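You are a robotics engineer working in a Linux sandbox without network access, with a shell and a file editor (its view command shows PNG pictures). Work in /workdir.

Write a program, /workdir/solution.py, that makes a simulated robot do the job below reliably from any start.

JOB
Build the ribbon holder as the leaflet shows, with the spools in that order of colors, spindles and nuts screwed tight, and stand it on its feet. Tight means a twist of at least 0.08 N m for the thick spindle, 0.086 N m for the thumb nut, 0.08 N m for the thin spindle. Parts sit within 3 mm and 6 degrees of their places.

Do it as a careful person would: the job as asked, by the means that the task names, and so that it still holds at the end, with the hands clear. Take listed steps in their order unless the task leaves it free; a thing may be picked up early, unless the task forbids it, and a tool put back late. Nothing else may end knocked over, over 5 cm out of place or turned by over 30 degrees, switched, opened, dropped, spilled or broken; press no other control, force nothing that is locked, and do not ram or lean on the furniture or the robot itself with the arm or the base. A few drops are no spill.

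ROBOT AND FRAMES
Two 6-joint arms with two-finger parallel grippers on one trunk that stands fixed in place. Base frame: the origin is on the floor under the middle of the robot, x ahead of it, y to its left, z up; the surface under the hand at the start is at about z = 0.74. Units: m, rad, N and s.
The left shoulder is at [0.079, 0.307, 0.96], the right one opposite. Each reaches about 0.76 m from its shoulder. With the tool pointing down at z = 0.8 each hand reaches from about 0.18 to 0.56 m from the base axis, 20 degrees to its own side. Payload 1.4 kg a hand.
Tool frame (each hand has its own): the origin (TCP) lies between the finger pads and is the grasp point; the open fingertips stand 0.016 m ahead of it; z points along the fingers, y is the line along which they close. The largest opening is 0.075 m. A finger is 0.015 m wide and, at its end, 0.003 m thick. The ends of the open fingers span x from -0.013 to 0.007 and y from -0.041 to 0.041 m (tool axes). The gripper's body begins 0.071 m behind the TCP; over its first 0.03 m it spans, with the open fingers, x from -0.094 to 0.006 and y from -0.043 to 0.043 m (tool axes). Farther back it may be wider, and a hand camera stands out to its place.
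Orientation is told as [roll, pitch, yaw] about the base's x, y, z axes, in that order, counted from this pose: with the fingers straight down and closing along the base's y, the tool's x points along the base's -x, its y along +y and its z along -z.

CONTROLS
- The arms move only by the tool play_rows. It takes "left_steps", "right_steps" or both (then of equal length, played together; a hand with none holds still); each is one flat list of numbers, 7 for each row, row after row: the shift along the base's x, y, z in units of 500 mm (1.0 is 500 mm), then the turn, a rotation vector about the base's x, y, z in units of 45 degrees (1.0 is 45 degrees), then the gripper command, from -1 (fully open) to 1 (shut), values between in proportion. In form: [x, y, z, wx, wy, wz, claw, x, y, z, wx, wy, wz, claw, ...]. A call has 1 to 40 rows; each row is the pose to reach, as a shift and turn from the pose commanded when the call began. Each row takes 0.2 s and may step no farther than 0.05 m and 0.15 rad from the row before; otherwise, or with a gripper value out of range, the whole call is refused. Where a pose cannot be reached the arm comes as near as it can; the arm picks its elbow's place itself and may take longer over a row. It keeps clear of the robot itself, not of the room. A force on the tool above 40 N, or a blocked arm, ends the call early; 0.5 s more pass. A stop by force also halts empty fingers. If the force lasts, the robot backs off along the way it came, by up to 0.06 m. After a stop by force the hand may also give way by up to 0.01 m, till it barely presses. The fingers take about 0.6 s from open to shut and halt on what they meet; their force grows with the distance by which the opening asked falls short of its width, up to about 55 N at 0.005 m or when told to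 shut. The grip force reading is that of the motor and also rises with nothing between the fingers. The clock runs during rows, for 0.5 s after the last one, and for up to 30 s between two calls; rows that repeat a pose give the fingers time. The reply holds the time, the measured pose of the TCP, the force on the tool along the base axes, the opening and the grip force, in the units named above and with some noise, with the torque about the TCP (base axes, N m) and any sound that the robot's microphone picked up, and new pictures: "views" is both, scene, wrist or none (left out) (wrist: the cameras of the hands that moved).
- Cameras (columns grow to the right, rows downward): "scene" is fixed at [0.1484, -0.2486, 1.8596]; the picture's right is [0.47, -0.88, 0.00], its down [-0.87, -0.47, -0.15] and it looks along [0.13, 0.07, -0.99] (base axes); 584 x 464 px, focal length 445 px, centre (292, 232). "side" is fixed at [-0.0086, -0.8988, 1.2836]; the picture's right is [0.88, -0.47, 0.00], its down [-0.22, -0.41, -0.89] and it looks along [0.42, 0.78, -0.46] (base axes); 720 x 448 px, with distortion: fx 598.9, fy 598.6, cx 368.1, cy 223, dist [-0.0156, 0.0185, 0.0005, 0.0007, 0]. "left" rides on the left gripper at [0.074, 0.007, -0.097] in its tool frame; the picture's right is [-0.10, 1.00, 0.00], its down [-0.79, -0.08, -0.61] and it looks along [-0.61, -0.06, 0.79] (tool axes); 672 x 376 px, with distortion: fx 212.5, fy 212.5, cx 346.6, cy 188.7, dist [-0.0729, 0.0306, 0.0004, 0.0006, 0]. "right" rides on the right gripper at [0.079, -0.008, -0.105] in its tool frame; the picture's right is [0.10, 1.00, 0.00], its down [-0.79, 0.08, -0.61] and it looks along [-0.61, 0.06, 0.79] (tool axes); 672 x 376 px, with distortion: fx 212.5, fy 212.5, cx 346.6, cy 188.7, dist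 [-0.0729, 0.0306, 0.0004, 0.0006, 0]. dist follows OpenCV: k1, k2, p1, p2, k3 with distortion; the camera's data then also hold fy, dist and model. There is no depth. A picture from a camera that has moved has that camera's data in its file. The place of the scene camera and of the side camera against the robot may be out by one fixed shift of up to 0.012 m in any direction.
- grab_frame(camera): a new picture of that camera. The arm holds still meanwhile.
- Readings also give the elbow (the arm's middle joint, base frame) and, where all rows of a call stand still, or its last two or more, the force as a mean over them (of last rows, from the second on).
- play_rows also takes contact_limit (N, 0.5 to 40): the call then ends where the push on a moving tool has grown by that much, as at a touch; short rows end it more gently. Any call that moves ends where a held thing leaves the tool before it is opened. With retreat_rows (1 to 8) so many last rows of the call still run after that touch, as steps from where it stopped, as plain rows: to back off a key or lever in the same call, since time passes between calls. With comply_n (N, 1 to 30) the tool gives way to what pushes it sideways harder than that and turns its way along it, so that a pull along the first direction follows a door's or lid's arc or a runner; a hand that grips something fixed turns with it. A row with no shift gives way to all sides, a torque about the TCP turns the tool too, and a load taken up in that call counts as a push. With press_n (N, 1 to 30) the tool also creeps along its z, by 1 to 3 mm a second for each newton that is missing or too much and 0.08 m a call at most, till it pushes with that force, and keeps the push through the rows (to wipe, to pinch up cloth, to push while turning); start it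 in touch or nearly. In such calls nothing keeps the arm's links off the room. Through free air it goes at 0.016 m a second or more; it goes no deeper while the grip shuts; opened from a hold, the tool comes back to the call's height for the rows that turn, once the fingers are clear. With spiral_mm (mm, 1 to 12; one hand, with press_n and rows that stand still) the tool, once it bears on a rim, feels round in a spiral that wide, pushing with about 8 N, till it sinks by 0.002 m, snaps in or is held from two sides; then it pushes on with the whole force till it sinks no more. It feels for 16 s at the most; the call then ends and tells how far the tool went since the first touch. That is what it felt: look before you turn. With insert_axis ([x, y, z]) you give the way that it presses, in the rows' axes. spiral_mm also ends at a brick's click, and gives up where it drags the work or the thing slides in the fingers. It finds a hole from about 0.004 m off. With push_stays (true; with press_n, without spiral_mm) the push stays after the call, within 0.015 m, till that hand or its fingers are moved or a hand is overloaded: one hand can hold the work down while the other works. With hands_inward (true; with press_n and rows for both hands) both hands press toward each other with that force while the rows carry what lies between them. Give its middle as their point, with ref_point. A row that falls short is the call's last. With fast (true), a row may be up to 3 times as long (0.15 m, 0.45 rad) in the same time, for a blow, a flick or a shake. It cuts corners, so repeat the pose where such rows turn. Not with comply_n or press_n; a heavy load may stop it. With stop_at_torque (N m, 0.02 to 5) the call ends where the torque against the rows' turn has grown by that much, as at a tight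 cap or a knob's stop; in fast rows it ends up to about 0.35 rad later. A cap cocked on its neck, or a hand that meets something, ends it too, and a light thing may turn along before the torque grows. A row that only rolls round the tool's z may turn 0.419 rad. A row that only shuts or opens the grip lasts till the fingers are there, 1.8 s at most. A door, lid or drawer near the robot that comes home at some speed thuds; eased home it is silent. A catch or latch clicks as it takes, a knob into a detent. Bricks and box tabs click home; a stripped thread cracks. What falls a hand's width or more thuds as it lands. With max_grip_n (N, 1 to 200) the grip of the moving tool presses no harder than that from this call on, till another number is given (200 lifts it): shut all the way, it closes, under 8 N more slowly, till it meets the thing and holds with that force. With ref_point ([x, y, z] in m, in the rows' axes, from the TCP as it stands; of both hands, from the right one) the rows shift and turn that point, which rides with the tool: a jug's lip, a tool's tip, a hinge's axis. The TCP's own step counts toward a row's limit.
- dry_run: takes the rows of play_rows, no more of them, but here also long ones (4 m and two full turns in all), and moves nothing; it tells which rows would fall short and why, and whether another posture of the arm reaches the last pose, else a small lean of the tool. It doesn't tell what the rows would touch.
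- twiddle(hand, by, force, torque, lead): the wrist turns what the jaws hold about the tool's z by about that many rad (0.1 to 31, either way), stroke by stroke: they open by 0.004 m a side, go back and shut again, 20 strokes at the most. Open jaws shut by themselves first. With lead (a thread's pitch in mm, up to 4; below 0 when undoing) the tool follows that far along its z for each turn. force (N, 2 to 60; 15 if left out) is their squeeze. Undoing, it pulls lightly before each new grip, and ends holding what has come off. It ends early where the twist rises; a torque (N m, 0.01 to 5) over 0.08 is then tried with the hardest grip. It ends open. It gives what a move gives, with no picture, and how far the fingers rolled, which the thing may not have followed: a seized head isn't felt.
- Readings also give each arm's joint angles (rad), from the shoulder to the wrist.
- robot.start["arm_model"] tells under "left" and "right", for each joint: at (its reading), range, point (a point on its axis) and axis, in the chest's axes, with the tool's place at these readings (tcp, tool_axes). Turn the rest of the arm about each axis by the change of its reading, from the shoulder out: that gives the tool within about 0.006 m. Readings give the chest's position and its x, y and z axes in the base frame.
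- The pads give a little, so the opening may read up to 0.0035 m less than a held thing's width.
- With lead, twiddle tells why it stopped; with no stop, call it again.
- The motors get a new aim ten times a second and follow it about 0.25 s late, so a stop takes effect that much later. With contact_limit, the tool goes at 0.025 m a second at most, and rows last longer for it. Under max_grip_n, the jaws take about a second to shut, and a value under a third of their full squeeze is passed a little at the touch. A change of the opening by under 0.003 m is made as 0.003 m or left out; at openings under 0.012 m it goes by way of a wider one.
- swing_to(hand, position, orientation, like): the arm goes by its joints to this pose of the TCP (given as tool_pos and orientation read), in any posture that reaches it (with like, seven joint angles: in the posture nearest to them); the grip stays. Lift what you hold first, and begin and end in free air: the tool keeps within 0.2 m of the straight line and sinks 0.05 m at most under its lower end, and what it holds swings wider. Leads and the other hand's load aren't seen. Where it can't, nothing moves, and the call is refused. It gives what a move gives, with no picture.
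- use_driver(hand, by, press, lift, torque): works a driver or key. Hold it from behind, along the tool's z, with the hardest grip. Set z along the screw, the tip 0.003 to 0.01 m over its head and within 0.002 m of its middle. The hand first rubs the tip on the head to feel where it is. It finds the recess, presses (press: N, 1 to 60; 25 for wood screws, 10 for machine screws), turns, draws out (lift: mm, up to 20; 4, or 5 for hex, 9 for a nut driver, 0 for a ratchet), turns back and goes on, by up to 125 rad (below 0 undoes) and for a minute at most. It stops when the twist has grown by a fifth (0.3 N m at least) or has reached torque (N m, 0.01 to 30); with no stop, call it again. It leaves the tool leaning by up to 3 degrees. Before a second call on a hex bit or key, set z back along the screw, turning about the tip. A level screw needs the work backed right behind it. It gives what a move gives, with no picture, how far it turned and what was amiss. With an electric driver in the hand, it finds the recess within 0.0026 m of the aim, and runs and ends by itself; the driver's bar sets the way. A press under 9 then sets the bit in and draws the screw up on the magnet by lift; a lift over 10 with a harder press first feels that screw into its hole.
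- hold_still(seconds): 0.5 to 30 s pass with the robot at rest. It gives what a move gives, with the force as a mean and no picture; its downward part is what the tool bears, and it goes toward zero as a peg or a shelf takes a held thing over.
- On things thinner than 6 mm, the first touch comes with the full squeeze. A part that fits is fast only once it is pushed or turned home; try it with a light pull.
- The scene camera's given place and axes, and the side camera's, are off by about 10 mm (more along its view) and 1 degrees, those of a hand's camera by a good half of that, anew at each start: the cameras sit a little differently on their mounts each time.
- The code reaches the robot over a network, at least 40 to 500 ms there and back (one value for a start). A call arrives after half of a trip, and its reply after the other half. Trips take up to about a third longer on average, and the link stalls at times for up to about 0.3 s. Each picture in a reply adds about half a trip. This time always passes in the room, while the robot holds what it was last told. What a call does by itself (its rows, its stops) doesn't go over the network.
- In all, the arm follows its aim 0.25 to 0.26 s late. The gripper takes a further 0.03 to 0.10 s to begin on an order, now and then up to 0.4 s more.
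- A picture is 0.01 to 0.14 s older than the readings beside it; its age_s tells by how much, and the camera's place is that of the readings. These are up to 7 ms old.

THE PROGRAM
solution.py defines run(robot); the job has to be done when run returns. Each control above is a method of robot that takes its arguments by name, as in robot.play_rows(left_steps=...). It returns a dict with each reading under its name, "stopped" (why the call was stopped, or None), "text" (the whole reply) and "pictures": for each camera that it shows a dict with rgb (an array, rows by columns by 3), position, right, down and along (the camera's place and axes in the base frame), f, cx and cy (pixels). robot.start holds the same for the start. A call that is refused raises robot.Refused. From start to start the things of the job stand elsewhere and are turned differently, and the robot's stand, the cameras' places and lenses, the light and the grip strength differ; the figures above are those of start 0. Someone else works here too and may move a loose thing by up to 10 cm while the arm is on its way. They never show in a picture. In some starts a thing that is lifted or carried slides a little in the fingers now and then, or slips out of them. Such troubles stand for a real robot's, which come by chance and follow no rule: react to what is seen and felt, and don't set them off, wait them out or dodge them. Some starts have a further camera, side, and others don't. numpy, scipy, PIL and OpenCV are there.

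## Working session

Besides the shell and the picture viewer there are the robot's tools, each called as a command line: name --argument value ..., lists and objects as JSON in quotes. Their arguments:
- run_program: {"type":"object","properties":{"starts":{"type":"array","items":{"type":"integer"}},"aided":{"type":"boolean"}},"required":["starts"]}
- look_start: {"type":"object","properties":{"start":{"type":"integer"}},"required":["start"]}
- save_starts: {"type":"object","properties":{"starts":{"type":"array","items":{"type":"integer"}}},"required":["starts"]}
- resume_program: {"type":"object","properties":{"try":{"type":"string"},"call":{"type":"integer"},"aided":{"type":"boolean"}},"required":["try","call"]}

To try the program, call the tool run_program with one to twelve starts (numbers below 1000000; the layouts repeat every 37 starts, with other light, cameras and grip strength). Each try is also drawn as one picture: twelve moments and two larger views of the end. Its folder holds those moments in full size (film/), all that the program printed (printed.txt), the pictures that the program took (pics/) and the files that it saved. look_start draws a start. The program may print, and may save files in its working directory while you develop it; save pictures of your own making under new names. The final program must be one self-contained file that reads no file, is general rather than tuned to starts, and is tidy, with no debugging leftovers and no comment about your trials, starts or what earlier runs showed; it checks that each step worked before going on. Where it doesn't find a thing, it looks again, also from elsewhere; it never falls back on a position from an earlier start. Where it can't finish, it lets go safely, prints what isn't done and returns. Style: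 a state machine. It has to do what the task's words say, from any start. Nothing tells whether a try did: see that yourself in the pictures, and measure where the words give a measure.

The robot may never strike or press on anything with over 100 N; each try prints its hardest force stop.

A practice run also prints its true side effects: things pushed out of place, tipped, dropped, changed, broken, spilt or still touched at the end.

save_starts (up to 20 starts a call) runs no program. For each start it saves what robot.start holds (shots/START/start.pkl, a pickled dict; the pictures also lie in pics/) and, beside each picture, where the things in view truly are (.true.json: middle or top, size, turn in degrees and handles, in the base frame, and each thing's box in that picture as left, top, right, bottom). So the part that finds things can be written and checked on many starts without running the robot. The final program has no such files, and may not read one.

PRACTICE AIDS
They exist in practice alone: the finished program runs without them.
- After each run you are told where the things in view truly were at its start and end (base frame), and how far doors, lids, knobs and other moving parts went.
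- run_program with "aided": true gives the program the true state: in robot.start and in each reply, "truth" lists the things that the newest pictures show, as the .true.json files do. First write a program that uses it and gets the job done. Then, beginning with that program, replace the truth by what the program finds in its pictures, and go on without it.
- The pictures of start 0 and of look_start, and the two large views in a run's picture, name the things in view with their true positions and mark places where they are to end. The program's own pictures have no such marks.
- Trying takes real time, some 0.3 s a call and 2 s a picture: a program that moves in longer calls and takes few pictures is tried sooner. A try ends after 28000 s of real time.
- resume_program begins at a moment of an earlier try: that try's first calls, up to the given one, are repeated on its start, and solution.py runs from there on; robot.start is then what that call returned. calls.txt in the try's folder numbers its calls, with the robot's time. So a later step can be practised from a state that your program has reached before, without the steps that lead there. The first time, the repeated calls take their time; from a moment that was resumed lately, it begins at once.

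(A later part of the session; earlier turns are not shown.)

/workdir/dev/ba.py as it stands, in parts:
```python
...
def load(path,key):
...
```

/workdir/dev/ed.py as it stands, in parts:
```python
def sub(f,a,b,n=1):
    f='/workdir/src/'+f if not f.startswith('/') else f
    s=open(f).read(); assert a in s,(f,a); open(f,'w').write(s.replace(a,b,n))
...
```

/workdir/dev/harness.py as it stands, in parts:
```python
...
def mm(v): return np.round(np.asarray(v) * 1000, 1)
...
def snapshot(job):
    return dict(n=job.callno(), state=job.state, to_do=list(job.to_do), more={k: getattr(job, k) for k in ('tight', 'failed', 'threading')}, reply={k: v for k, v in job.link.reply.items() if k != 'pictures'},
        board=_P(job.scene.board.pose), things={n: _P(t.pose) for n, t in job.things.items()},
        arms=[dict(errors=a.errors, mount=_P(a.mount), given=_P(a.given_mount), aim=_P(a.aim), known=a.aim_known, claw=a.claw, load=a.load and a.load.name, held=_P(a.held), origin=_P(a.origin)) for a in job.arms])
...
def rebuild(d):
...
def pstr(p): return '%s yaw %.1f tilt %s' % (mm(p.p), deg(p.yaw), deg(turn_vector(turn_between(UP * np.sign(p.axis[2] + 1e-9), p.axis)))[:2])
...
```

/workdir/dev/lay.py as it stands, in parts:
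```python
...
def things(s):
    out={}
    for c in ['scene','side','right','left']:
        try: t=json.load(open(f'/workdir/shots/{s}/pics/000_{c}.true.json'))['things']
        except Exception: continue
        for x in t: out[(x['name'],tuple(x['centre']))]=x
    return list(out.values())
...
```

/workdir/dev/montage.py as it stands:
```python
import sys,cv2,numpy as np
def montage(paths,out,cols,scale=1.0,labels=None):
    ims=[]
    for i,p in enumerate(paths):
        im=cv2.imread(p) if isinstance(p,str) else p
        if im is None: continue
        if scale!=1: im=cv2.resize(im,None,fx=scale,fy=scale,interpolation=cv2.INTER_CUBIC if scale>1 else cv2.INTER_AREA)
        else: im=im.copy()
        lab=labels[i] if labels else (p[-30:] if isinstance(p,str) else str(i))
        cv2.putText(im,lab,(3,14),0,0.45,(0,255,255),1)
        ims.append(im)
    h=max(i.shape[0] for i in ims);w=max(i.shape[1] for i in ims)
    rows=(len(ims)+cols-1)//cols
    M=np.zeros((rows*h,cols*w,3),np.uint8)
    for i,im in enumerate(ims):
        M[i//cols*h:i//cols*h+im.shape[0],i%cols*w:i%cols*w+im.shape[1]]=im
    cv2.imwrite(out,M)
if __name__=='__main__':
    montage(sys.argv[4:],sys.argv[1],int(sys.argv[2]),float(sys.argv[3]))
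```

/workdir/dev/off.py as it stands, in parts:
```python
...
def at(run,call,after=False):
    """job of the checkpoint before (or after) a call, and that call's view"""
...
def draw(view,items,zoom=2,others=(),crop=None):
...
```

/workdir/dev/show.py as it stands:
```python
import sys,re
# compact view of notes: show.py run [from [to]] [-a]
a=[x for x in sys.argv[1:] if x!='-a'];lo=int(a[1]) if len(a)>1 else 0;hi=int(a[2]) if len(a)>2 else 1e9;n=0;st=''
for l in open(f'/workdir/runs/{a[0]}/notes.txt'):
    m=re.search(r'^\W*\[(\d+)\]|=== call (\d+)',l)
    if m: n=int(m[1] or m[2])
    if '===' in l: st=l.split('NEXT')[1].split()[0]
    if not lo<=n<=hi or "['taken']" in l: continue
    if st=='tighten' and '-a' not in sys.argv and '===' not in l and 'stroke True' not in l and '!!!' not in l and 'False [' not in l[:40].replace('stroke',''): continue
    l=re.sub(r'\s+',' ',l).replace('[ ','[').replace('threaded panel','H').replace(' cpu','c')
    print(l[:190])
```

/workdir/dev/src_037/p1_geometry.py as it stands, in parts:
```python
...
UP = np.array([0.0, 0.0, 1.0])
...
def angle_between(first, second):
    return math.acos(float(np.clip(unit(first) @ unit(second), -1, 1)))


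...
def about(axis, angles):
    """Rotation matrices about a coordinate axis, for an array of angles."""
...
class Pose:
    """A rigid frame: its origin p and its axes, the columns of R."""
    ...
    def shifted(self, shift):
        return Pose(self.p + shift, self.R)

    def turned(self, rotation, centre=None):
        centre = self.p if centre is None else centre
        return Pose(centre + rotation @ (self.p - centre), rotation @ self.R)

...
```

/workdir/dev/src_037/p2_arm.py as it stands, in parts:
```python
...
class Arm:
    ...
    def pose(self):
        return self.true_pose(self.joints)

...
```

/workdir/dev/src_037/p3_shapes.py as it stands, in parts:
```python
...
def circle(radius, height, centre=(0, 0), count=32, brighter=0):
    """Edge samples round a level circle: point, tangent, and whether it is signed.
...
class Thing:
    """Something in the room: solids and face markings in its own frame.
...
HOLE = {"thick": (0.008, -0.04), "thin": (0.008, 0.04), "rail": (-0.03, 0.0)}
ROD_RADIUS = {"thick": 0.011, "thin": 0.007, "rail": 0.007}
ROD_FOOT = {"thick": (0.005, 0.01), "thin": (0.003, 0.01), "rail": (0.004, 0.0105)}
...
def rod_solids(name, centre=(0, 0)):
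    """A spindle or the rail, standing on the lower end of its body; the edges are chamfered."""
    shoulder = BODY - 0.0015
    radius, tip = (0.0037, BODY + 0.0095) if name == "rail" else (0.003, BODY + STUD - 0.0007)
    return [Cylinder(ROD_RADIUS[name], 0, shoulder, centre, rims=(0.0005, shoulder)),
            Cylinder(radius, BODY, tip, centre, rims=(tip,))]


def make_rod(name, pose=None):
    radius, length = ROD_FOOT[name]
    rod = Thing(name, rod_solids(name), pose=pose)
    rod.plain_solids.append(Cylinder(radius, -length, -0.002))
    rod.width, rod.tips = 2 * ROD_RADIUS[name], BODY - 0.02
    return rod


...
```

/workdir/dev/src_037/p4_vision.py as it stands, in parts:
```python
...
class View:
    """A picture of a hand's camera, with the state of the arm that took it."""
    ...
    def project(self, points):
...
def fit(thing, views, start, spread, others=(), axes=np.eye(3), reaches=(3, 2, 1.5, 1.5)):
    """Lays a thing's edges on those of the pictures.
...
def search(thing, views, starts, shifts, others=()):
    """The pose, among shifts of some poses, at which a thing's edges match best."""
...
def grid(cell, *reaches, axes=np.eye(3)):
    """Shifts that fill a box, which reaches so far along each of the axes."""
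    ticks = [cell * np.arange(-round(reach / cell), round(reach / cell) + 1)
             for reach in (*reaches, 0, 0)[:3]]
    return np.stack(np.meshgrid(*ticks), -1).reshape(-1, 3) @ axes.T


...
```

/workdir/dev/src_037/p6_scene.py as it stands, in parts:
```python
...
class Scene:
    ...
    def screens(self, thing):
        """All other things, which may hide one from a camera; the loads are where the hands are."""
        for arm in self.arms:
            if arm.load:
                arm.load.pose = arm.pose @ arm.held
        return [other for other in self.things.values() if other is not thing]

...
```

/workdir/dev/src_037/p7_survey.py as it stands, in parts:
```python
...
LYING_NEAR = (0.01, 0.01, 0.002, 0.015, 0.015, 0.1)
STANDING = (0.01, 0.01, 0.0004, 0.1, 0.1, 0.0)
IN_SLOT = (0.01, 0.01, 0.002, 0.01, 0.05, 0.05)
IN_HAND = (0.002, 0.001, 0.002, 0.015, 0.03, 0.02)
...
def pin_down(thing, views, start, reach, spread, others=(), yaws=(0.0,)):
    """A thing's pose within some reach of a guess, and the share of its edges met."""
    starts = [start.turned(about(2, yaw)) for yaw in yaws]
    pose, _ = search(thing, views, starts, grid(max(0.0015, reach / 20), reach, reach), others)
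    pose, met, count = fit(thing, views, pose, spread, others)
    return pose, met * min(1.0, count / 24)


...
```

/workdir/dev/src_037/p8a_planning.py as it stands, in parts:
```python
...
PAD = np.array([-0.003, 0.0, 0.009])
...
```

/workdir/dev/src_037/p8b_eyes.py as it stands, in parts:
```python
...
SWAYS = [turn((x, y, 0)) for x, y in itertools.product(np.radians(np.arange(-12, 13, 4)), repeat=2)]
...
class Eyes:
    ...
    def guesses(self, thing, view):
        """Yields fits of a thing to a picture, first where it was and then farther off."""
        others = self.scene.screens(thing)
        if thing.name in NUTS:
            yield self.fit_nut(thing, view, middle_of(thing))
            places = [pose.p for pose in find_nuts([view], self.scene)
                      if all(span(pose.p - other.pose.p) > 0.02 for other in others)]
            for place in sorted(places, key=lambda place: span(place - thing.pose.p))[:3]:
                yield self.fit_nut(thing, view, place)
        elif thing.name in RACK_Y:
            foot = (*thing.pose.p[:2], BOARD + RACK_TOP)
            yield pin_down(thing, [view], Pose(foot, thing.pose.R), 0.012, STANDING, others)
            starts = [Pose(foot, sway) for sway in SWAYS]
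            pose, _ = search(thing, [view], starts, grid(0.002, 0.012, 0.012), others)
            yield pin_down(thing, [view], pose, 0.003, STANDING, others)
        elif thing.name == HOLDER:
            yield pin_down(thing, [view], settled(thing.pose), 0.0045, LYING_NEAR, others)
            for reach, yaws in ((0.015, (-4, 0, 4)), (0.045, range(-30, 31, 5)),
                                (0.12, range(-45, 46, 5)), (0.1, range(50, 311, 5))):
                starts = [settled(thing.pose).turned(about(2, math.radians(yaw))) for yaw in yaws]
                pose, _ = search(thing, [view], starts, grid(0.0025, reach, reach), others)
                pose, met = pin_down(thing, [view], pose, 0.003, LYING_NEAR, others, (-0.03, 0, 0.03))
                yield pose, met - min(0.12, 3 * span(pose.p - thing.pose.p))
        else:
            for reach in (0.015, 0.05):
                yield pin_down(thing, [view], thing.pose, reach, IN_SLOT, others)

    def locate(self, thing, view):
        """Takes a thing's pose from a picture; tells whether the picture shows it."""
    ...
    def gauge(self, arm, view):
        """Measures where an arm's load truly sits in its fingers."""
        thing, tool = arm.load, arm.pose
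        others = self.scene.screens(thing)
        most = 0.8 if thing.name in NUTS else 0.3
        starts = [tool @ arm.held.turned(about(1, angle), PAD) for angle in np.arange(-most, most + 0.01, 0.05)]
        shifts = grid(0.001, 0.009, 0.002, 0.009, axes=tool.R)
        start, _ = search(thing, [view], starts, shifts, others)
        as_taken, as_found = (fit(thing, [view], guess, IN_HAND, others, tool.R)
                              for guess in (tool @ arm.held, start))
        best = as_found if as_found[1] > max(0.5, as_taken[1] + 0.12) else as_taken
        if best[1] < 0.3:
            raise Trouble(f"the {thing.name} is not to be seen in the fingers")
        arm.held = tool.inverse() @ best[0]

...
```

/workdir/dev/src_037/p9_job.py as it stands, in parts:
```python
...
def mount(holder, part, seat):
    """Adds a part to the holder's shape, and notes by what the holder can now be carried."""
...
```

View /workdir/runs/037_start19/film.png

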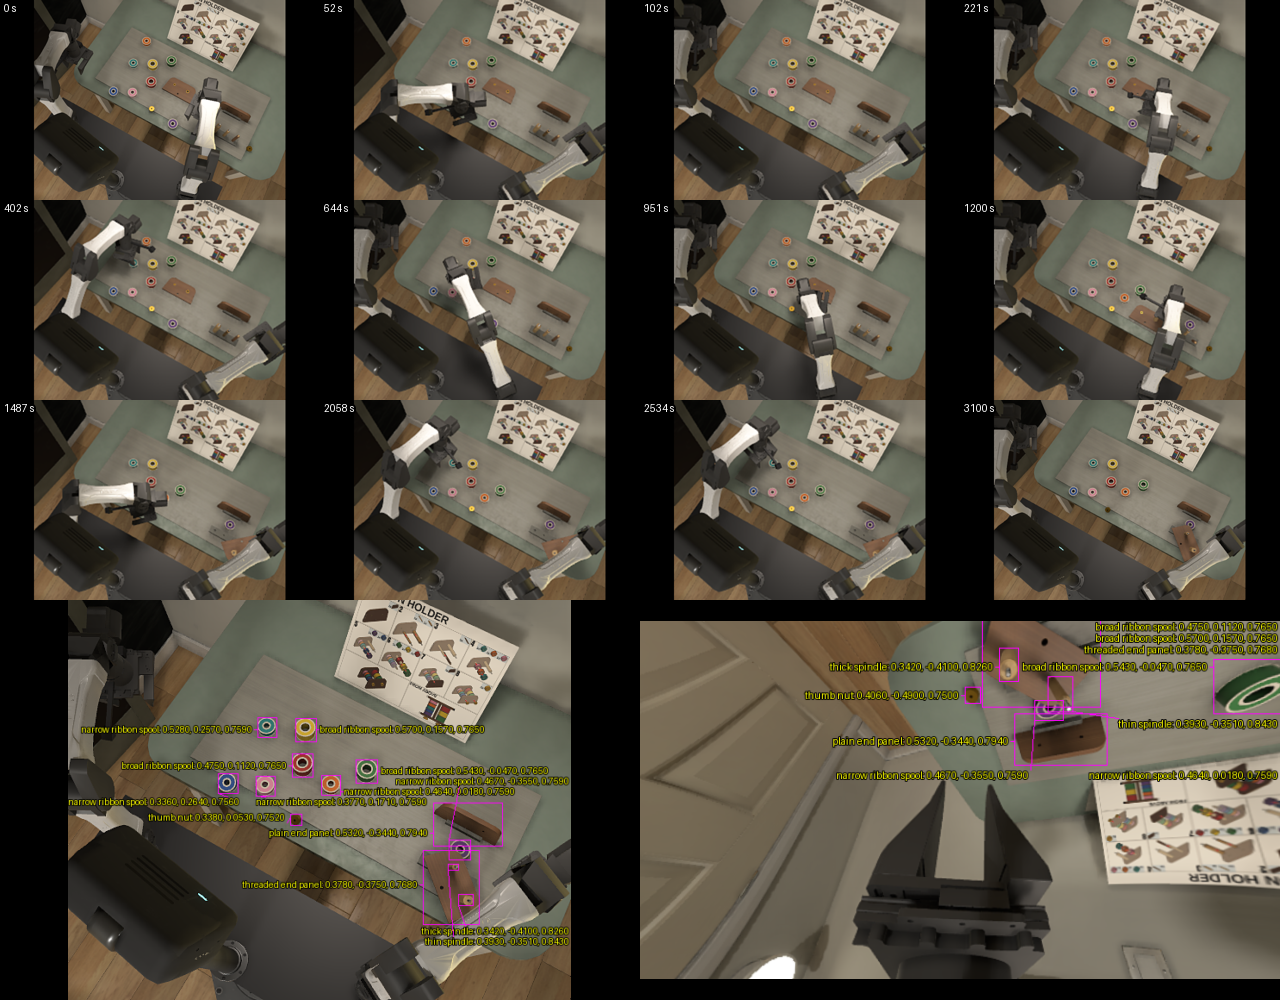

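```bash
cd /workdir/dev; python3 show.py 037_start19 338 440 | cut -c1-170 | head -50; cat off.py
```

```text
 [338] locate r H True [397.2 -146.3 761.9] yaw 0.0 tilt [0.3 0.1] 0.99/88 TRUE [396 -151 756] y-91.0 t1 
=== call 338 time 1208.8c 450 NEXT tighten ['thick'] 
 [391] stroke True t 1347.7 [407.2 -188.9 860.5] yaw -125.8 tilt [-0.8 -0.9] roll -31.4 aim-p [0. 0. 0.] open 20.9 F [0.7 0. 2.6] Mz -0.16 
 [397] stroke True t 1356.0 [411.3 -192.4 860.2] yaw -51.8 tilt [-1.6 -1.1] roll -102.7 aim-p [0. 0. 0.] open 20.7 F [2.7 1.6 4.5] Mz -0.15 
=== call 400 time 1360.8c 451 NEXT check_part ['thick'] 
 [403] locate r H True [397. -148. 761.9] yaw 3.4 tilt [0.5 -0.3] 0.84/134 TRUE [396 -152 755] y-87.0 t0 
 [403] height thick -1.4 0.68/94 
=== call 403 time 1367.1c 451 NEXT place_holder ['thin'] 
=== call 403 time 1367.1c 451 NEXT take_part ['thin'] 
 [406] locate r thin True [405. -345.8 763. ] yaw -0.6 tilt [0.6 0.7] 0.81/98 TRUE [402 -351 822] y-91.0 t0 
 [408] grip r thin t 1380.4 [406.7 -349.7 863.4] yaw -75.5 tilt [0.5 0.7] roll -105.0 aim-p [0.2 -0. -0.3] open 12.8 F [-0.9 -0.1 -0.6] Mz 0.03 
=== call 409 time 1382.4c 452 NEXT start_thread ['thin'] 
 [411] gauge thin [-2.9 -0.1 100.3] axis [0.0037 0.0018 -1. ] 0.84/68 0.85/68 
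 [411] locate r H True [397. -148.2 761.6] yaw 3.5 tilt [0.2 0.3] 0.95/238 TRUE [396 -152 755] y-87.0 t0 
 [412] settled [-1. 0.8 0. ] [-0.1 -0.3 0.2] 
 [414] peck [-2.9 -4.1] sunk -0.0 landed [-3.2 -5.1] drift [-0.1 -0.8] 
 [416] peck [0. 0.] sunk 0.1 landed [2. -0.] drift [1. -0.8] 
 [418] peck [-0.5 0. ] sunk -0.1 landed [-2. -0.6] drift [0.2 -1.1] 
 [420] peck [0. 0.5] sunk 3.5 landed [0.6 1.7] drift [0.2 -1.1] 
 [421] stroke False t 1424.8 [403.8 -102.8 867.2] yaw 96.7 tilt [0.8 0.9] roll 107.5 aim-p [-0.4 -1.1 -11.2] open 12.8 F [-1.4 -0.6 6.2] Mz 0.05 
=== call 421 time 1424.8c 453 NEXT try_thread ['thin'] 
 [424] lift 4.5 0.72/109 
!!! [424] TROUBLE try_thread ['thin'] the thread of the thin didn't take 
=== call 424 time 1429.1c 456 NEXT recover ['thin'] 
=== call 427 time 1436.7c 456 NEXT start_thread ['thin'] 
 [430] gauge thin [-4.2 0. 99.8] axis [0.0193 0.0006 -0.9998] 0.76/68 0.65/68 
 [430] locate r H False [397. -148.2 761.6] yaw 3.5 tilt [0.2 0.3] 0.10/238 0.20/225 0.23/105 TRUE [343 -86 774] y142.0 t2 
 [435] locate l H False [397. -148.2 761.6] yaw 3.5 tilt [0.2 0.3] 0.16/178 0.10/220 0.08/261 TRUE [339 -430 941] y128.0 t19 
 [437] locate l H False [397. -148.2 761.6] yaw 3.5 tilt [0.2 0.3] 0.26/211 0.05/64 0.11/163 TRUE [339 -430 941] y128.0 t19 
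 [439] locate l H False [397. -148.2 761.6] yaw 3.5 tilt [0.2 0.3] 0.07/132 0.21/81 0.08/160 TRUE [339 -431 942] y128.0 t19 
import os; os.environ['OPENBLAS_NUM_THREADS']='1'
import glob,pickle,time,sys
for f in sorted(glob.glob('/workdir/src/p*.py')): exec(compile(open(f).read(),f,'exec'))
_h=open("/workdir/dev/harness.py").read();exec(_h[:_h.index("def state(job")])
from montage import montage
def readlog(path):
    f=open(path if path.endswith('pkl') else f'/workdir/runs/{path}/log.pkl','rb');L=[]
    while True:
        try: L.append(pickle.load(f))
        except (EOFError,pickle.UnpicklingError): return L
def base_of(run):
    l=open(f'/workdir/runs/{run}/notes.txt').readline().split()
    return (int(l[2]) if len(l)>2 else int(os.path.basename(l[1])[:4]),l[1]) if l and l[0]=='RESUMED' else (0,None)
_LOGS={}
def at(run,call,after=False):
    """job of the checkpoint before (or after) a call, and that call's view"""
    if run not in _LOGS: _LOGS.clear();_LOGS[run]=readlog(run)
    L=_LOGS[run];base,src=base_of(run);cks=([src] if src else [])+sorted(glob.glob(f'/workdir/runs/{run}/ck/*.pkl'))
    num=lambda c:int(os.path.basename(c)[:4]);before=[c for c in cks if num(c)<call]
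    job=rebuild(pickle.load(open([c for c in cks if num(c)>=call][0] if after or not before else before[-1],'rb')))
    for n,k,r in L[:call-base+1]:
        if 'left_tool_pos' in r: job.link.reply=r
    V=[View(a,r['pictures'][a.hand]) for a in job.arms if a.hand in(r.get('pictures') or {})]
    for v in V: v.truth=r.get('truth')
    return job,(V[-1] if V else None)
def draw(view,items,zoom=2,others=(),crop=None):
    im=cv2.resize((255*(view.rgb[...,::-1]/255.)**0.75).astype(np.uint8),None,fx=zoom,fy=zoom,interpolation=cv2.INTER_CUBIC);U=[]
    for th,pose in items:
        pts,n,s=view.outline(th,pose,[o for o in others if o is not th])
        if not len(pts): continue
        px=view.project(pts);off,st=view.edge_offsets(px,n,s,1.5)
        for u,o,w in zip(px,off,st):
            U.append(u);c=(0,255,0) if abs(o)<0.8 and w>4.9 else (255,120,0) if w<=4.9 else (0,0,255)
            cv2.circle(im,tuple(np.round(((u+0.5)*zoom-0.5)*16).astype(int)),16,c,-1,cv2.LINE_AA,4)
    if crop and U:
        c=((np.min(U,0)+np.max(U,0))/2*zoom).astype(int);im=np.pad(im,((crop,crop),(crop,crop),(0,0)))[c[1]+crop//2:c[1]+crop//2+crop,c[0]+crop//2:c[0]+crop//2+crop]
    return im
def plot(series,w=430,h=330):
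    im=np.full((h,w,3),255,np.uint8);X=np.concatenate([s[0] for s in series]);Y=np.concatenate([s[1] for s in series])
    f=lambda x,y:(int(30+(x-X.min())/np.ptp(X)*(w-40)),int(h-15-(y-Y.min())/np.ptp(Y)*(h-35)))
    for (x,y),c in zip(series,[(255,0,0),(0,0,255),(150,150,150),(0,160,0)]):
        P=[f(a,b) for a,b in zip(x,y)]
        for a,b in zip(P,P[1:]): cv2.line(im,a,b,c,1);cv2.circle(im,b,2,c,-1)
    cv2.putText(im,'x %.1f..%.1f y %.1f..%.1f'%(X.min(),X.max(),Y.min(),Y.max()),(40,14),0,0.45,(0,0,0),1);return im
```

```bash
cd /workdir/runs; grep -h " lift " 03[3-7]*/notes.txt | awk '{printf "%s(%s) ", $3, $4}'; echo; cd ../dev; for r in 9 17; do echo == $r; python3 show.py 037_start$r | awk '/NEXT take_part \[.rail/{p=1} /NEXT place_holder \[.pink/{p=0} p' | cut -c1-150 | grep -v "^===" | head -42; done
```

```text
15.6(0.98/82) 4.8(0.91/106) 11.8(1.00/86) 11.2(0.88/103) 13.2(0.97/87) 9.1(0.94/112) 10.0(0.88/126) 7.9(0.84/129) 10.2(0.97/86) 10.7(0.82/130) 14.8(0.96/83) 8.1(0.87/112) 9.6(0.88/86) 0.3(0.44/70) 8.9(0.83/103) 1.2(0.29/28) 0.4(0.29/28) 0.7(0.32/28) 0.7(0.25/28) 1.1(0.29/28) 12.3(0.97/86) 9.5(0.85/135) -0.9(0.88/96) -1.1(0.89/98) -1.1(0.84/99) 13.1(0.94/94) 10.3(0.71/192) 5.5(0.99/90) 8.0(0.91/96) 11.1(0.95/81) 18.0(0.78/109) -2.1(0.94/86) -1.8(0.95/86) 6.1(0.87/79) 8.0(0.74/111) 12.4(0.93/88) 10.4(0.88/112) 11.3(0.98/88) 9.3(0.96/116) 10.5(0.99/93) 11.3(0.96/111) 12.0(0.97/147) 8.9(0.82/239) 0.1(0.98/94) 11.9(0.95/87) 12.0(0.88/107) 11.2(0.84/86) 10.7(0.86/139) 12.3(0.98/84) 12.3(0.80/100) 10.4(0.80/137) 10.7(0.91/157) 11.6(0.94/133) 8.8(0.89/240) 12.1(0.90/84) 8.9(0.80/163) 10.9(0.91/80) 8.6(0.92/119) 9.3(0.97/86) 7.8(0.95/125) 13.9(0.92/88) 4.5(0.72/109) 6.8(0.98/83) 7.1(0.70/114) 11.9(0.96/83) 11.5(0.78/110) 12.5(0.97/92) 9.9(0.90/136) 12.4(0.98/90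) 6.8(0.96/124) 
== 9
 [316] locate r rail True [369.3 -326.7 763. ] yaw 0.0 tilt [4.2 0.6] 0.79/91 0.89/91 TRUE [381 -335 815] y-90.0 t0 
 [318] grip r rail t 932.3 [370. -337.1 861.7] yaw -90.2 tilt [4.2 0.6] roll -90.6 aim-p [0.2 0.2 0.6] open 12.6 F [-1. -0.3 -0.7] Mz -0.03 
 [321] gauge rail [-3.5 0.1 99.2] axis [-0.0051 0.0053 -1. ] 0.60/60 0.67/60 
 [321] locate r H True [347.3 -110.3 762.3] yaw -9.6 tilt [0.5 0.2] 0.85/216 TRUE [357 -108 755] y-100.0 t0 
 [322] settled [0.1 -0.1 0.2] [-0. 0. -0.] 
 [324] peck [-3.2 -3.9] sunk 1.2 landed [-5. -5.7] drift [-1.3 -1.7] 
 [326] peck [0. 0.] sunk -0.0 landed [0.4 0. ] drift [-1.1 -1.7] 
 [328] peck [-1. -0.5] sunk 0.2 landed [0.4 0.5] drift [-0.4 -1.2] 
 [330] peck [-1. -1.] sunk 0.2 landed [-1.4 0.1] drift [-0.6 -0.6] 
 [332] peck [0. -1.5] sunk 0.2 landed [-1. -2.1] drift [-1.1 -0.9] 
 [334] peck [1. -1.5] sunk -0.0 landed [0.9 -1.9] drift [-1.2 -1.1] 
 [336] peck [-0.5 2. ] sunk 0.1 landed [2.1 2.4] drift [0.1 -0.9] 
 [338] peck [-0.5 2. ] sunk -0.2 landed [0.3 2.7] drift [0.6 -0.6] 
 [340] peck [2. 0.] sunk -0.1 landed [-0. 0.2] drift [-0.5 -0.5] 
 [342] peck [2. -0.5] sunk 0.1 landed [0.5 -0.9] drift [-1.2 -0.7] 
 [344] peck [2.5 0. ] sunk 0.1 landed [3.4 1.1] drift [-0.8 -0.2] 
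!!! [344] TROUBLE push_in ['rail'] the rail didn't go into its place 
 [348] gauge rail [-3.4 0.2 99.4] axis [-0.0076 0.007 -0.9999] 0.52/58 0.62/60 
 [348] locate r H True [346.7 -108.7 762.5] yaw -9.3 tilt [0.6 0.2] 0.87/220 TRUE [357 -108 755] y-100.0 t0 
 [349] settled [-0.8 0. 0.4] [0. -0.2 -0. ] 
 [351] peck [-3.2 -3.9] sunk 1.5 landed [-3.1 -5.4] drift [-0.7 -0.9] 
 [353] peck [-1.5 0.5] sunk 0.2 landed [-1.3 1.4] drift [-0.6 -0.5] 
 [355] peck [-1.5 -1. ] sunk 0.3 landed [-2.1 -0.6] drift [-0.9 -0.3] 
 [357] peck [1. 1.5] sunk 0.1 landed [0.9 1.5] drift [-1. -0.3] 
 [359] peck [-0.5 -2. ] sunk -0.1 landed [-1.3 -2.3] drift [-1.3 -0.5] 
 [361] peck [2. -0.5] sunk -0.1 landed [1.8 -1.7] drift [-1.5 -1. ] 
 [363] peck [2. 0.] sunk 0.2 landed [3.6 1.1] drift [-0.7 -0.5] 
 [365] peck [1.5 0. ] sunk 0.3 landed [1.9 -0.6] drift [-0.5 -0.8] 
 [367] peck [0. 2.5] sunk 0.2 landed [-0.1 2.3] drift [-0.5 -0.9] 
 [369] peck [-1. -0.5] sunk 0.2 landed [-0.7 1.1] drift [-0.3 -0.1] 
 [371] peck [0. -2.] sunk 0.1 landed [-0. -1.8] drift [-0.3 0. ] 
!!! [371] TROUBLE push_in ['rail'] the rail didn't go into its place 
 [375] gauge rail [-3.5 0.2 99.6] axis [-0.0083 0.0084 -0.9999] 0.53/58 0.58/59 
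 [375] locate r H True [347.3 -109.5 762.1] yaw -9.5 tilt [0.5 0.2] 0.88/216 TRUE [357 -108 755] y-100.0 t0 
 [376] settled [-1.3 -0.2 0.3] [-0. 0.1 0.1] 
 [378] peck [-3.2 -3.9] sunk 1.4 landed [-2.7 -3.8] drift [-0.1 0.1] 
 [380] peck [1. 0.] sunk 0.1 landed [0.2 -0.3] drift [-0.5 -0.1] 
 [382] peck [1.5 0.5] sunk 0.2 landed [1.2 0.1] drift [-0.6 -0.3] 
 [384] peck [-1.5 -0.5] sunk 0.0 landed [0.3 0. ] drift [0.3 0. ] 
 [386] peck [-2. -0.5] sunk 0.3 landed [-1.6 -1.4] drift [0.5 -0.4] 
 [388] peck [-2. 0.5] sunk 0.1 landed [-2.6 0.6] drift [0.2 -0.4] 
 [390] peck [2. -1.5] sunk 0.2 landed [2.3 0. ] drift [0.4 0.4] 
== 17
 [275] locate r rail True [291. -388.9 763. ] yaw 0.0 tilt [4.8 0.4] 0.69/91 0.73/91 TRUE [312 -393 815] y-87.0 t0 
 [277] grip r rail t 798.0 [291.4 -401.6 862.7] yaw -89.9 tilt [4.8 0.2] roll -105.8 aim-p [0. 1. -0.3] open 12.8 F [-0.2 0.6 0. ] Mz 0.02 
 [281] gauge rail [3.2 1.3 105.9] axis [-0.099 0.0045 -0.9951] 0.57/61 0.74/61 
 [281] locate r H True [339.6 -77.7 762.7] yaw -17.8 tilt [0.5 0.4] 0.86/224 TRUE [348 -66 755] y-106.0 t0 
 [283] settled [0.5 -0.1 -0.1] [0. -0.2 -0.1] 
 [285] peck [-2.7 -4.2] sunk 7.6 landed [-2.8 -4. ] drift [-0. -0.1] 
 [287] peck [0. 0.] sunk 0.4 landed [0. -0.8] drift [-0. -0.5] 
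 [289] peck [0. 1.] sunk 0.4 landed [-0.7 -0.4] drift [-0.4 -1.2] 
 [291] peck [0.5 1. ] sunk 0.4 landed [0.6 1.7] drift [-0.3 -0.8] 
 [293] peck [1.5 0. ] sunk 0.6 landed [1.1 0.4] drift [-0.6 -0.6] 
 [295] peck [-1.5 1. ] sunk 0.8 landed [0.4 0.5] drift [0.4 -0.9] 
 [297] peck [-1.5 1. ] sunk 0.5 landed [-2.5 1.7] drift [-0.1 -0.5] 
 [299] peck [1.5 -1.5] sunk 0.7 landed [0.5 -1.4] drift [-0.6 -0.4] 
 [301] peck [-2. -0.5] sunk 0.4 landed [-0.1 0.1] drift [0.3 -0.1] 
 [303] peck [-2. -1.] sunk 0.6 landed [-3. -0.3] drift [-0.2 0.3] 
 [305] peck [2.5 -0.5] sunk 0.6 landed [1.9 0.5] drift [-0.5 0.7] 
!!! [305] TROUBLE push_in ['rail'] the rail didn't go into its place 
 [308] gauge rail [2.9 1.4 106.2] axis [-0.0914 0.0064 -0.9958] 0.80/61 0.83/59 
 [308] locate r H True [339.1 -77.3 762.4] yaw -17.8 tilt [0.5 0.5] 0.78/234 0.78/234 TRUE [348 -66 755] y-106.0 t0 
 [309] settled [-0.2 0.8 -0.8] [0. 0.2 -0. ] 
 [311] peck [-2.7 -4.2] sunk 7.5 landed [-2.8 -5.8] drift [-0.6 -0. ] 
 [313] peck [0. -1.5] sunk 0.5 landed [0.4 -1.7] drift [-0.4 -0.1] 
 [315] peck [-0.5 1.5] sunk 0.6 landed [1.2 1.3] drift [0.5 -0.2] 
 [317] peck [-1. 1.5] sunk 0.5 landed [-1.4 0.8] drift [0.3 -0.6] 
 [319] peck [-1. -1.] sunk 0.4 landed [-1.3 0.4] drift [0.1 0.1] 
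 [321] peck [-1. -1.5] sunk 0.6 landed [-1. 0.5] drift [0.1 1.1] 
 [323] peck [-1. -1.5] sunk 0.6 landed [-1.3 -2.2] drift [-0.1 0.8] 
 [325] peck [1.5 -1. ] sunk 0.7 landed [2.4 -2.7] drift [0.4 -0.1] 
 [327] peck [1.5 -1. ] sunk 0.5 landed [3.4 -2.3] drift [1.3 -0.7] 
 [329] peck [0. 2.5] sunk 0.5 landed [-0.2 2.1] drift [1.2 -0.9] 
 [331] peck [1.5 -1. ] sunk 0.5 landed [0.6 0.8] drift [0.8 -0. ] 
!!! [331] TROUBLE push_in ['rail'] the rail didn't go into its place 
 [334] gauge rail [2.7 1.4 106.2] axis [-0.0925 0.007 -0.9957] 0.77/61 0.80/60 
 [334] locate r H True [339.2 -77.4 762.6] yaw -17.8 tilt [0.4 0.4] 0.87/233 TRUE [348 -66 755] y-106.0 t0 
 [337] settled [0.3 -0.3 0.5] [0.1 0.1 0.1] 
 [339] peck [-2.7 -4.2] sunk 7.9 landed [-4. -4.5] drift [0.1 -0.2] 
 [341] peck [-0.5 -0.5] sunk 0.2 landed [-1.2 -1.6] drift [-0.2 -0.7] 
 [343] peck [0.5 -1. ] sunk 0.6 landed [0.6 0.6] drift [-0.2 0. ] 
 [345] peck [-1.5 0. ] sunk 0.3 landed [-1.1 -0.4] drift [0. -0.2] 
 [347] peck [1. -1.5] sunk 0.3 landed [1. -0.2] drift [0.1 0.5] 
 [349] peck [0.5 -2. ] sunk 0.4 landed [1.1 -0.9] drift [0.4 1. ] 
 [351] peck [-2. 1.] sunk 0.3 landed [-2.6 0.1] drift [0.1 0.6] 
```

```bash
cd /workdir/dev; cat > v1.py <<'EOF'
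from off import *
ims=[]
for run,c1,c2 in (('037_start9',316,321),('037_start17',275,281),('037_start6',None,None)):
    if c1 is None:
        N=open(f'/workdir/runs/{run}/notes.txt').read().split('\n')
        c1=[int(l.split('[')[1].split(']')[0]) for l in N if 'locate r rail' in l][-1];c2=[int(l.split('[')[1].split(']')[0]) for l in N if 'gauge rail' in l][0]
    job,v=at(run,c1);t=job.things['rail'];job.eyes.locate(t,v);print(pstr(t.pose))
    ims.append(draw(v,[(t,t.pose)],3,job.scene.screens(t),420))
    job,v=at(run,c2);job.eyes.gauge(job.right,v);t=job.things['rail']
    ims.append(draw(v,[(t,job.right.pose@job.right.held)],3,job.scene.screens(t),420))
cv2.imwrite('/tmp/a.png',np.vstack([np.hstack(ims[0::2]),np.hstack(ims[1::2])]))
EOF
python3 v1.py
```

```text
[ 369.3 -326.7  763. ] yaw 0.0 tilt [4.2 0.6]
[ 291.  -388.9  763. ] yaw 0.0 tilt [4.8 0.4]
[ 311.4 -373.8  763. ] yaw 0.7 tilt [-0.1  0.6]
```

View /tmp/a.png

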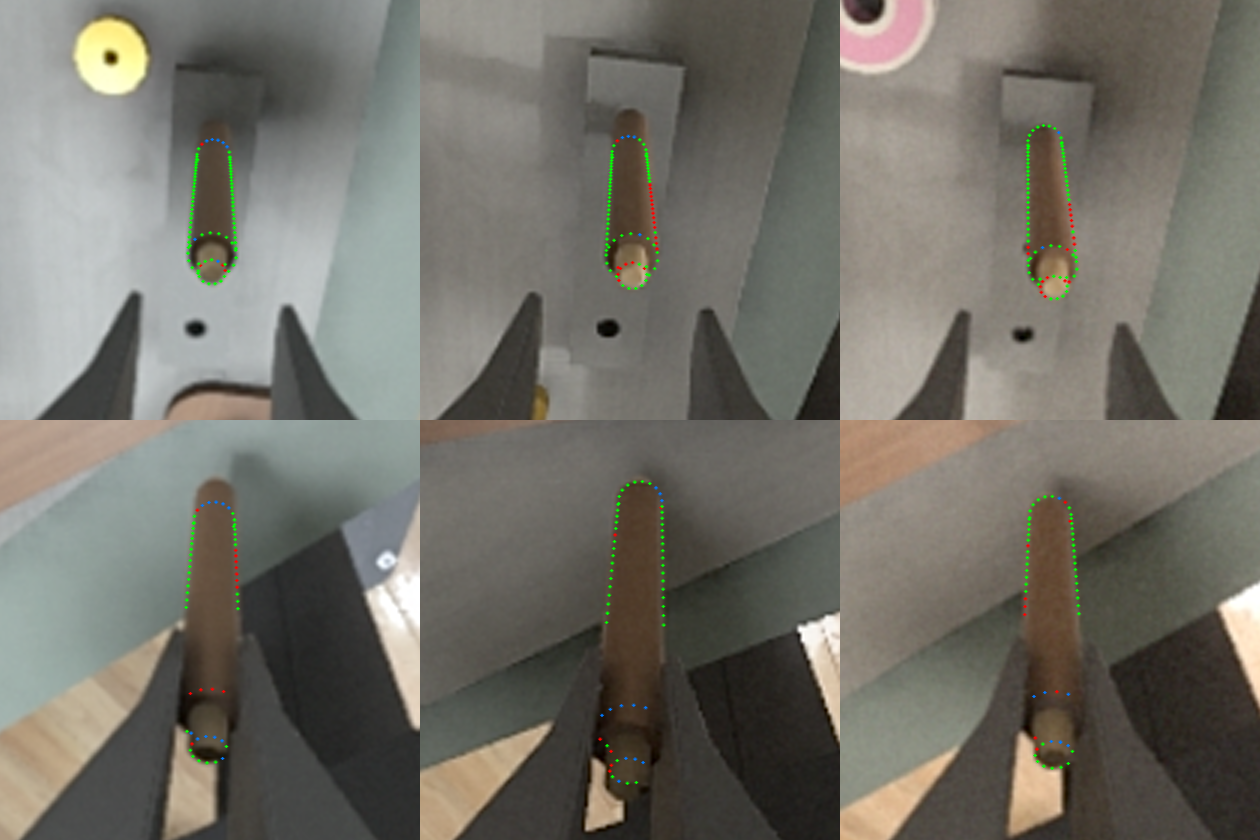

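```bash
cd /workdir/dev; cat > br.py <<'EOF'
# rod benchmark: rack locate and gauge
from off import *
import re
def collect():
    C=[]
    for run in sorted(os.path.basename(os.path.dirname(p)) for p in glob.glob('/workdir/runs/03[3478]_*/notes.txt')):
        N=open(f'/workdir/runs/{run}/notes.txt').read().split('\n')
        for name in HOLE:
            a=[int(l.split('[')[1].split(']')[0]) for l in N if f'locate r {name} True' in l];b=[int(l.split('[')[1].split(']')[0]) for l in N if f'gauge {name}' in l]
            if not a or not b: continue
            a=[x for x in a if x<b[0]][-1]
            e=[]
            for c in (a,b[0]):
                job,v=at(run,c);L=_LOGS[run];e.append((snapshot2(job),L[c][2]['pictures']['right']))
            C.append((run,name,e))
    pickle.dump(C,open('/tmp/rods.pkl','wb'))
def snapshot2(job):
    job.callno=lambda:0;return snapshot(job)
import off
_LOGS=off._LOGS
if not os.path.exists('/tmp/rods.pkl'): collect()
C=pickle.load(open('/tmp/rods.pkl','rb'));T=[];G=[]
for run,name,((d1,p1),(d2,p2)) in C:
    job=rebuild(d1);v=View(job.right,p1);t=job.things[name];p0=t.pose;ok=job.eyes.locate(t,v)
    tilt=np.degrees(angle_between(t.pose.axis,UP));top=t.pose((0,0,0.09));T.append(tilt)
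    out=[]
    job=rebuild(d2);a=job.right;v=View(a,p2);h0=a.held
    for dt,dz in ((0,0),(0.07,0),(-0.07,0),(0.03,0.003),(-0.15,0)):
        a.held=h0.turned(about(1,dt),PAD).shifted((0,0,dz))
        try: job.eyes.gauge(a,v)
        except Trouble: pass
        f=a.held((0,0,0))-a.mount.p;out.append(1000*(f[0]/f[2]*0.2+a.mount.p[0]))
    out=np.array(out);G.append(np.abs(out-np.median(out)))
    if tilt>1.5 or np.ptp(out)>1.5 or not ok: print(run,name,ok,'tilt %.1f'%tilt,'foot moved',mm(t.pose.p-p0.p)[:2],'gauge',out.round(1))
print(len(T),'tilt>1.5:',(np.array(T)>1.5).sum(),'gauge misses>1.5',(np.array(G)>1.5).sum(0))
EOF
time python3 br.py | tail -32
```

```text
034_start4 rail True tilt 0.6 foot moved [-0.1 -0.8] gauge [ 2.2  1.9 -3.5  3.2  2.3]
034_start5 thick True tilt 0.4 foot moved [ 2.3 -0.5] gauge [-1.4  3.7 -2.6 -2.6 -1.7]
034_start5 thin True tilt 0.4 foot moved [ 1.9 -1.7] gauge [-2.   4.2 -6.5  1.8 -3.9]
034_start5 rail True tilt 0.5 foot moved [ 2.1 -1.3] gauge [-3.2  3.8 -3.  -3.  -2.8]
037_start12 thick True tilt 0.2 foot moved [ 0.9 -0.9] gauge [  0.2   5.5  -6.1   1.3 -11.5]
037_start12 thin True tilt 0.7 foot moved [-0.  -1.3] gauge [ -0.8  -0.4  -6.5   3.2 -13. ]
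037_start12 rail True tilt 6.0 foot moved [-0.  11.2] gauge [10.4  9.9 10.8 10.8 10.4]
037_start13 thick True tilt 0.4 foot moved [ 0.7 -1.5] gauge [  2.1   7.2  -3.9   2.7 -10.8]
037_start13 thin True tilt 0.5 foot moved [ 1.7 -4.3] gauge [ 1.5  7.4 -4.5  1.2  1.6]
037_start13 rail True tilt 0.2 foot moved [ 1.5 -2. ] gauge [ 3.2  3.3 -2.2  3.8  2.5]
037_start14 thick True tilt 0.2 foot moved [1.  0.7] gauge [ 3.5 -4.9 -2.3  3.6 -2.6]
037_start14 thin True tilt 0.4 foot moved [ 0.9 -0.4] gauge [  2.9 -13.4  -9.   -9.  -10.6]
037_start15 thick True tilt 0.9 foot moved [ 1.2 -1.8] gauge [-1.6  3.2 -2.   1.6 -1.6]
037_start15 thin True tilt 0.7 foot moved [ 1.8 -1.6] gauge [ -0.8   4.3  -5.    3.8 -14.4]
037_start16 thick True tilt 0.9 foot moved [ 0.1 -1.1] gauge [-0.5  3.4 -1.   2.3 -0.7]
037_start16 thin True tilt 1.3 foot moved [ 0.1 -0.9] gauge [ 0.8  4.6 -2.1  3.3 -4.1]
037_start17 thick True tilt 0.5 foot moved [-1.3  2.2] gauge [ -5.1   0.2 -10.9  -1.7 -18. ]
037_start17 thin True tilt 0.1 foot moved [-1.4  3.2] gauge [-4.8  1.7 -9.6 -0.2 -5.4]
037_start17 rail True tilt 4.9 foot moved [-2.4 14.2] gauge [ 3.7  2.9  3.  -1.1  3.7]
037_start19 thick True tilt 0.2 foot moved [0.  0.6] gauge [4.1 4.8 3.5 6.9 4.3]
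037_start19 thin True tilt 0.9 foot moved [0.1 0.8] gauge [ 2.9  9.2 -2.7  6.6  2.7]
037_start27 thin True tilt 0.6 foot moved [ 0.9 -1.2] gauge [-0.7 -0.2 -7.5  2.2 -0.5]
037_start27 rail True tilt 0.9 foot moved [ 0.7 -1. ] gauge [-1.3  4.1 -1.1 -0.4 -1.5]
037_start32 thick True tilt 0.5 foot moved [ 0.2 -1.1] gauge [-0.2  4.5 -1.   0.2 -0.9]
037_start32 thin True tilt 0.4 foot moved [ 0.1 -1.6] gauge [ -0.1   6.1  -0.3   4.8 -12.3]
037_start6 thick True tilt 0.1 foot moved [-2.5  2.5] gauge [ -2.8   3.   -7.4   0.6 -16.4]
037_start6 thin True tilt 0.7 foot moved [-2.9  2.6] gauge [ -1.2   5.   -5.9   2.4 -14.7]
037_start6 rail True tilt 0.6 foot moved [-3.7  3. ] gauge [-1.9 -1.7 -7.2  1.2 -2. ]
037_start9 thick True tilt 0.1 foot moved [-0.6 -0.1] gauge [1.4 5.7 2.2 3.8 1.5]
037_start9 thin True tilt 1.0 foot moved [-1. -1.] gauge [ 0.6  7.1 -5.3  4.1 -8.9]
037_start9 rail True tilt 4.3 foot moved [-1.4  8.9] gauge [ -0.3   7.1  -6.4   4.1 -12.5]
86 tilt>1.5: 9 gauge misses>1.5 [ 2 49 46 46 30]
real	2m1.771s
user	2m0.083s
sys	0m4.583s
```

```bash
cd /workdir/dev; cat > e1.py <<'EOF'
from ed import *
sub('p3_shapes.py','''def make_rod(name, pose=None):
    radius, length = ROD_FOOT[name]
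    rod = Thing(name, rod_solids(name), pose=pose)
''','''def make_rod(name, pose=None):
    """Only the lower rim tells a lean along the line of sight, so it is sampled densely."""
    radius, length = ROD_FOOT[name]
    rod = Thing(name, rod_solids(name), [circle(ROD_RADIUS[name], 0.0005, count=40)], pose)
''')
sub('p8b_eyes.py','''        shifts = grid(0.001, 0.009, 0.002, 0.009, axes=tool.R)
''','''        shifts = grid(0.001, 0.009 * (thing.name not in HOLE), 0.002, 0.009, axes=tool.R)
''')
sub('p8b_eyes.py','''            yield pin_down(thing, [view], Pose(foot, thing.pose.R), 0.012, STANDING, others)
            starts = [Pose(foot, sway) for sway in SWAYS]
            pose, _ = search(thing, [view], starts, grid(0.002, 0.012, 0.012), others)
            yield pin_down(thing, [view], pose, 0.003, STANDING, others)
''','''            yield pin_down(thing, [view], Pose(foot), 0.012, STANDING, others)
            starts = [Pose(foot, sway) for sway in SWAYS]
            pose, _ = search(thing, [view], starts, grid(0.002, 0.012, 0.012), others)
            pose, met = pin_down(thing, [view], pose, 0.003, STANDING, others)
            yield pose, met - 0.08
''')
sub('p7_survey.py','STANDING = (0.01, 0.01, 0.0004, 0.1, 0.1, 0.0)','STANDING = (0.01, 0.01, 0.0004, 0.02, 0.02, 0.0)')
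EOF
python3 e1.py; time python3 br.py | tail -32
```

```text
033_start47 thick True tilt 1.1 foot moved [0.4 2.1] gauge [0.8 7.2 0.6 0.6 0.8]
033_start47 thin True tilt 1.1 foot moved [0.4 2.7] gauge [  3.4   8.6  -3.4   4.  -11.2]
033_start55 thick True tilt 1.3 foot moved [ 1.6 -1. ] gauge [-1.3  4.7 -2.2  4.4 -1.3]
033_start55 thin True tilt 0.2 foot moved [ 2.  -1.6] gauge [-0.5  4.9 -0.5  4.5 -0.6]
033_start59 thick True tilt 0.3 foot moved [0.5 1.2] gauge [ 4.7  9.9 -1.2  5.2 -7.2]
033_start59 rail True tilt 0.6 foot moved [-0.4 -0.7] gauge [ 3.4  3.5 -2.1  3.6  3.3]
033_start62 thin True tilt 0.6 foot moved [-0.  -1.3] gauge [3.3 8.5 3.2 8.1 3.3]
033_start62 rail True tilt 0.2 foot moved [ 0.5 -0.5] gauge [  3.    3.   -5.    3.2 -11.3]
033_start69 thin True tilt 0.3 foot moved [1.2 0.3] gauge [  1.1 -13.5 -13.1   3.1 -13. ]
033_start69 rail True tilt 0.3 foot moved [1.4 0.8] gauge [-0.8 -0.5 -0.5  2.7 -0.9]
034_start0 thin True tilt 0.6 foot moved [0.6 0.7] gauge [-2.5  3.8 -3.1  3.6 -3.3]
034_start1 thin True tilt 1.0 foot moved [-0.4  0.4] gauge [ 0.2  5.6 -0.5 -0.5  0.2]
034_start2 thin True tilt 0.8 foot moved [-1.7  0.9] gauge [  2.7   5.8  -3.6   5.4 -10.1]
034_start4 thick True tilt 0.1 foot moved [-0.6 -1.1] gauge [  1.9   7.2  -3.4   3.3 -12.1]
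034_start5 thick True tilt 0.3 foot moved [ 2.4 -0.5] gauge [-1.8  3.9 -2.6 -2.6 -2. ]
034_start5 thin True tilt 0.4 foot moved [ 1.9 -1.7] gauge [-2.2  4.4 -4.  -2.3 -3.4]
037_start12 thick True tilt 0.2 foot moved [ 1.  -0.9] gauge [  0.1   5.2  -5.7   3.3 -11.3]
037_start12 thin True tilt 0.7 foot moved [-0.  -1.3] gauge [ -0.8   6.2  -6.7   3.2 -12.9]
037_start13 thick True tilt 0.3 foot moved [ 0.8 -1.4] gauge [ 2.1  2.2 -3.7  2.4  2.1]
037_start14 thick True tilt 0.5 foot moved [1.1 0.5] gauge [  3.3 -11.1  -2.1   5.1   3.3]
037_start14 thin True tilt 0.3 foot moved [ 0.9 -0.5] gauge [-13.5 -12.5 -14.7 -15.3 -11.1]
037_start15 thin True tilt 0.8 foot moved [ 1.7 -1.5] gauge [-1.1  4.1 -4.1  3.9  3.9]
037_start16 thick True tilt 0.9 foot moved [ 0. -1.] gauge [-0.9  3.1 -1.1  2.5 -0.9]
037_start16 thin True tilt 1.1 foot moved [-0.  -0.7] gauge [ 1.7  4.1 -4.1  3.7 -4.4]
037_start17 thick True tilt 0.4 foot moved [-1.2  2.2] gauge [ -5.4   0.2 -11.3  -2.2  -5.2]
037_start19 thick True tilt 0.2 foot moved [0.  0.7] gauge [3.8 4.1 3.1 4.6 3.8]
037_start19 thin True tilt 0.7 foot moved [0.3 0.6] gauge [2.7 2.3 2.4 7.5 2.7]
037_start32 rail True tilt 0.8 foot moved [ 0.5 -1.2] gauge [  1.1   0.8  -3.7   6.7 -10.3]
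037_start6 thick True tilt 0.1 foot moved [-2.4  2.5] gauge [ -3.3   1.  -10.1   0.6  -3. ]
037_start6 thin True tilt 0.9 foot moved [-2.9  2.6] gauge [ -1.3   5.   -5.4   2.1 -14. ]
037_start9 thin True tilt 0.7 foot moved [-0.8 -1. ] gauge [ 0.6  7.6 -5.4  1.   0.6]
86 tilt>1.5: 1 gauge misses>1.5 [ 3 27 26 23 19]
real	0m42.853s
user	0m42.615s
sys	0m0.176s
```

```bash
cd /workdir/dev; cat > v1.py <<'EOF'
from off import *
C=pickle.load(open('/tmp/rods.pkl','rb'));ims=[]
for run,name,((d1,p1),(d2,p2)) in C:
    if (run[4:],name) in (('start14','thin'),('start12','thin'),('start6','thick'),('start69','thin'),('start32','rail'),('start12','thick')):
        job=rebuild(d2);a=job.right;v=View(a,p2);t=job.things[name]
        pose,met,n=fit(t,[v],a.pose@a.held,IN_HAND,job.scene.screens(t),a.pose.R);print(run,name,met,n)
        im=draw(v,[(t,pose)],4,job.scene.screens(t),600)[:,195:405];raw=cv2.resize((255*(v.rgb[...,::-1]/255.)**0.75).astype(np.uint8),None,fx=4,fy=4,interpolation=cv2.INTER_CUBIC)
        u=(v.project(pose.p)*4).astype(int);ims.append(np.vstack([im[:520],raw[u[1]-90:u[1]+90,u[0]-105:u[0]+105]]))
cv2.imwrite('/tmp/a.png',np.hstack(ims))
EOF
python3 v1.py
```

```text
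033_start69 thin 0.5894736842105263 95
037_start12 thick 0.6372549019607843 102
037_start12 thin 0.5760869565217391 92
037_start14 thin 0.5294117647058824 85
037_start32 rail 0.6219512195121951 82
037_start6 thick 0.594059405940594 101
```

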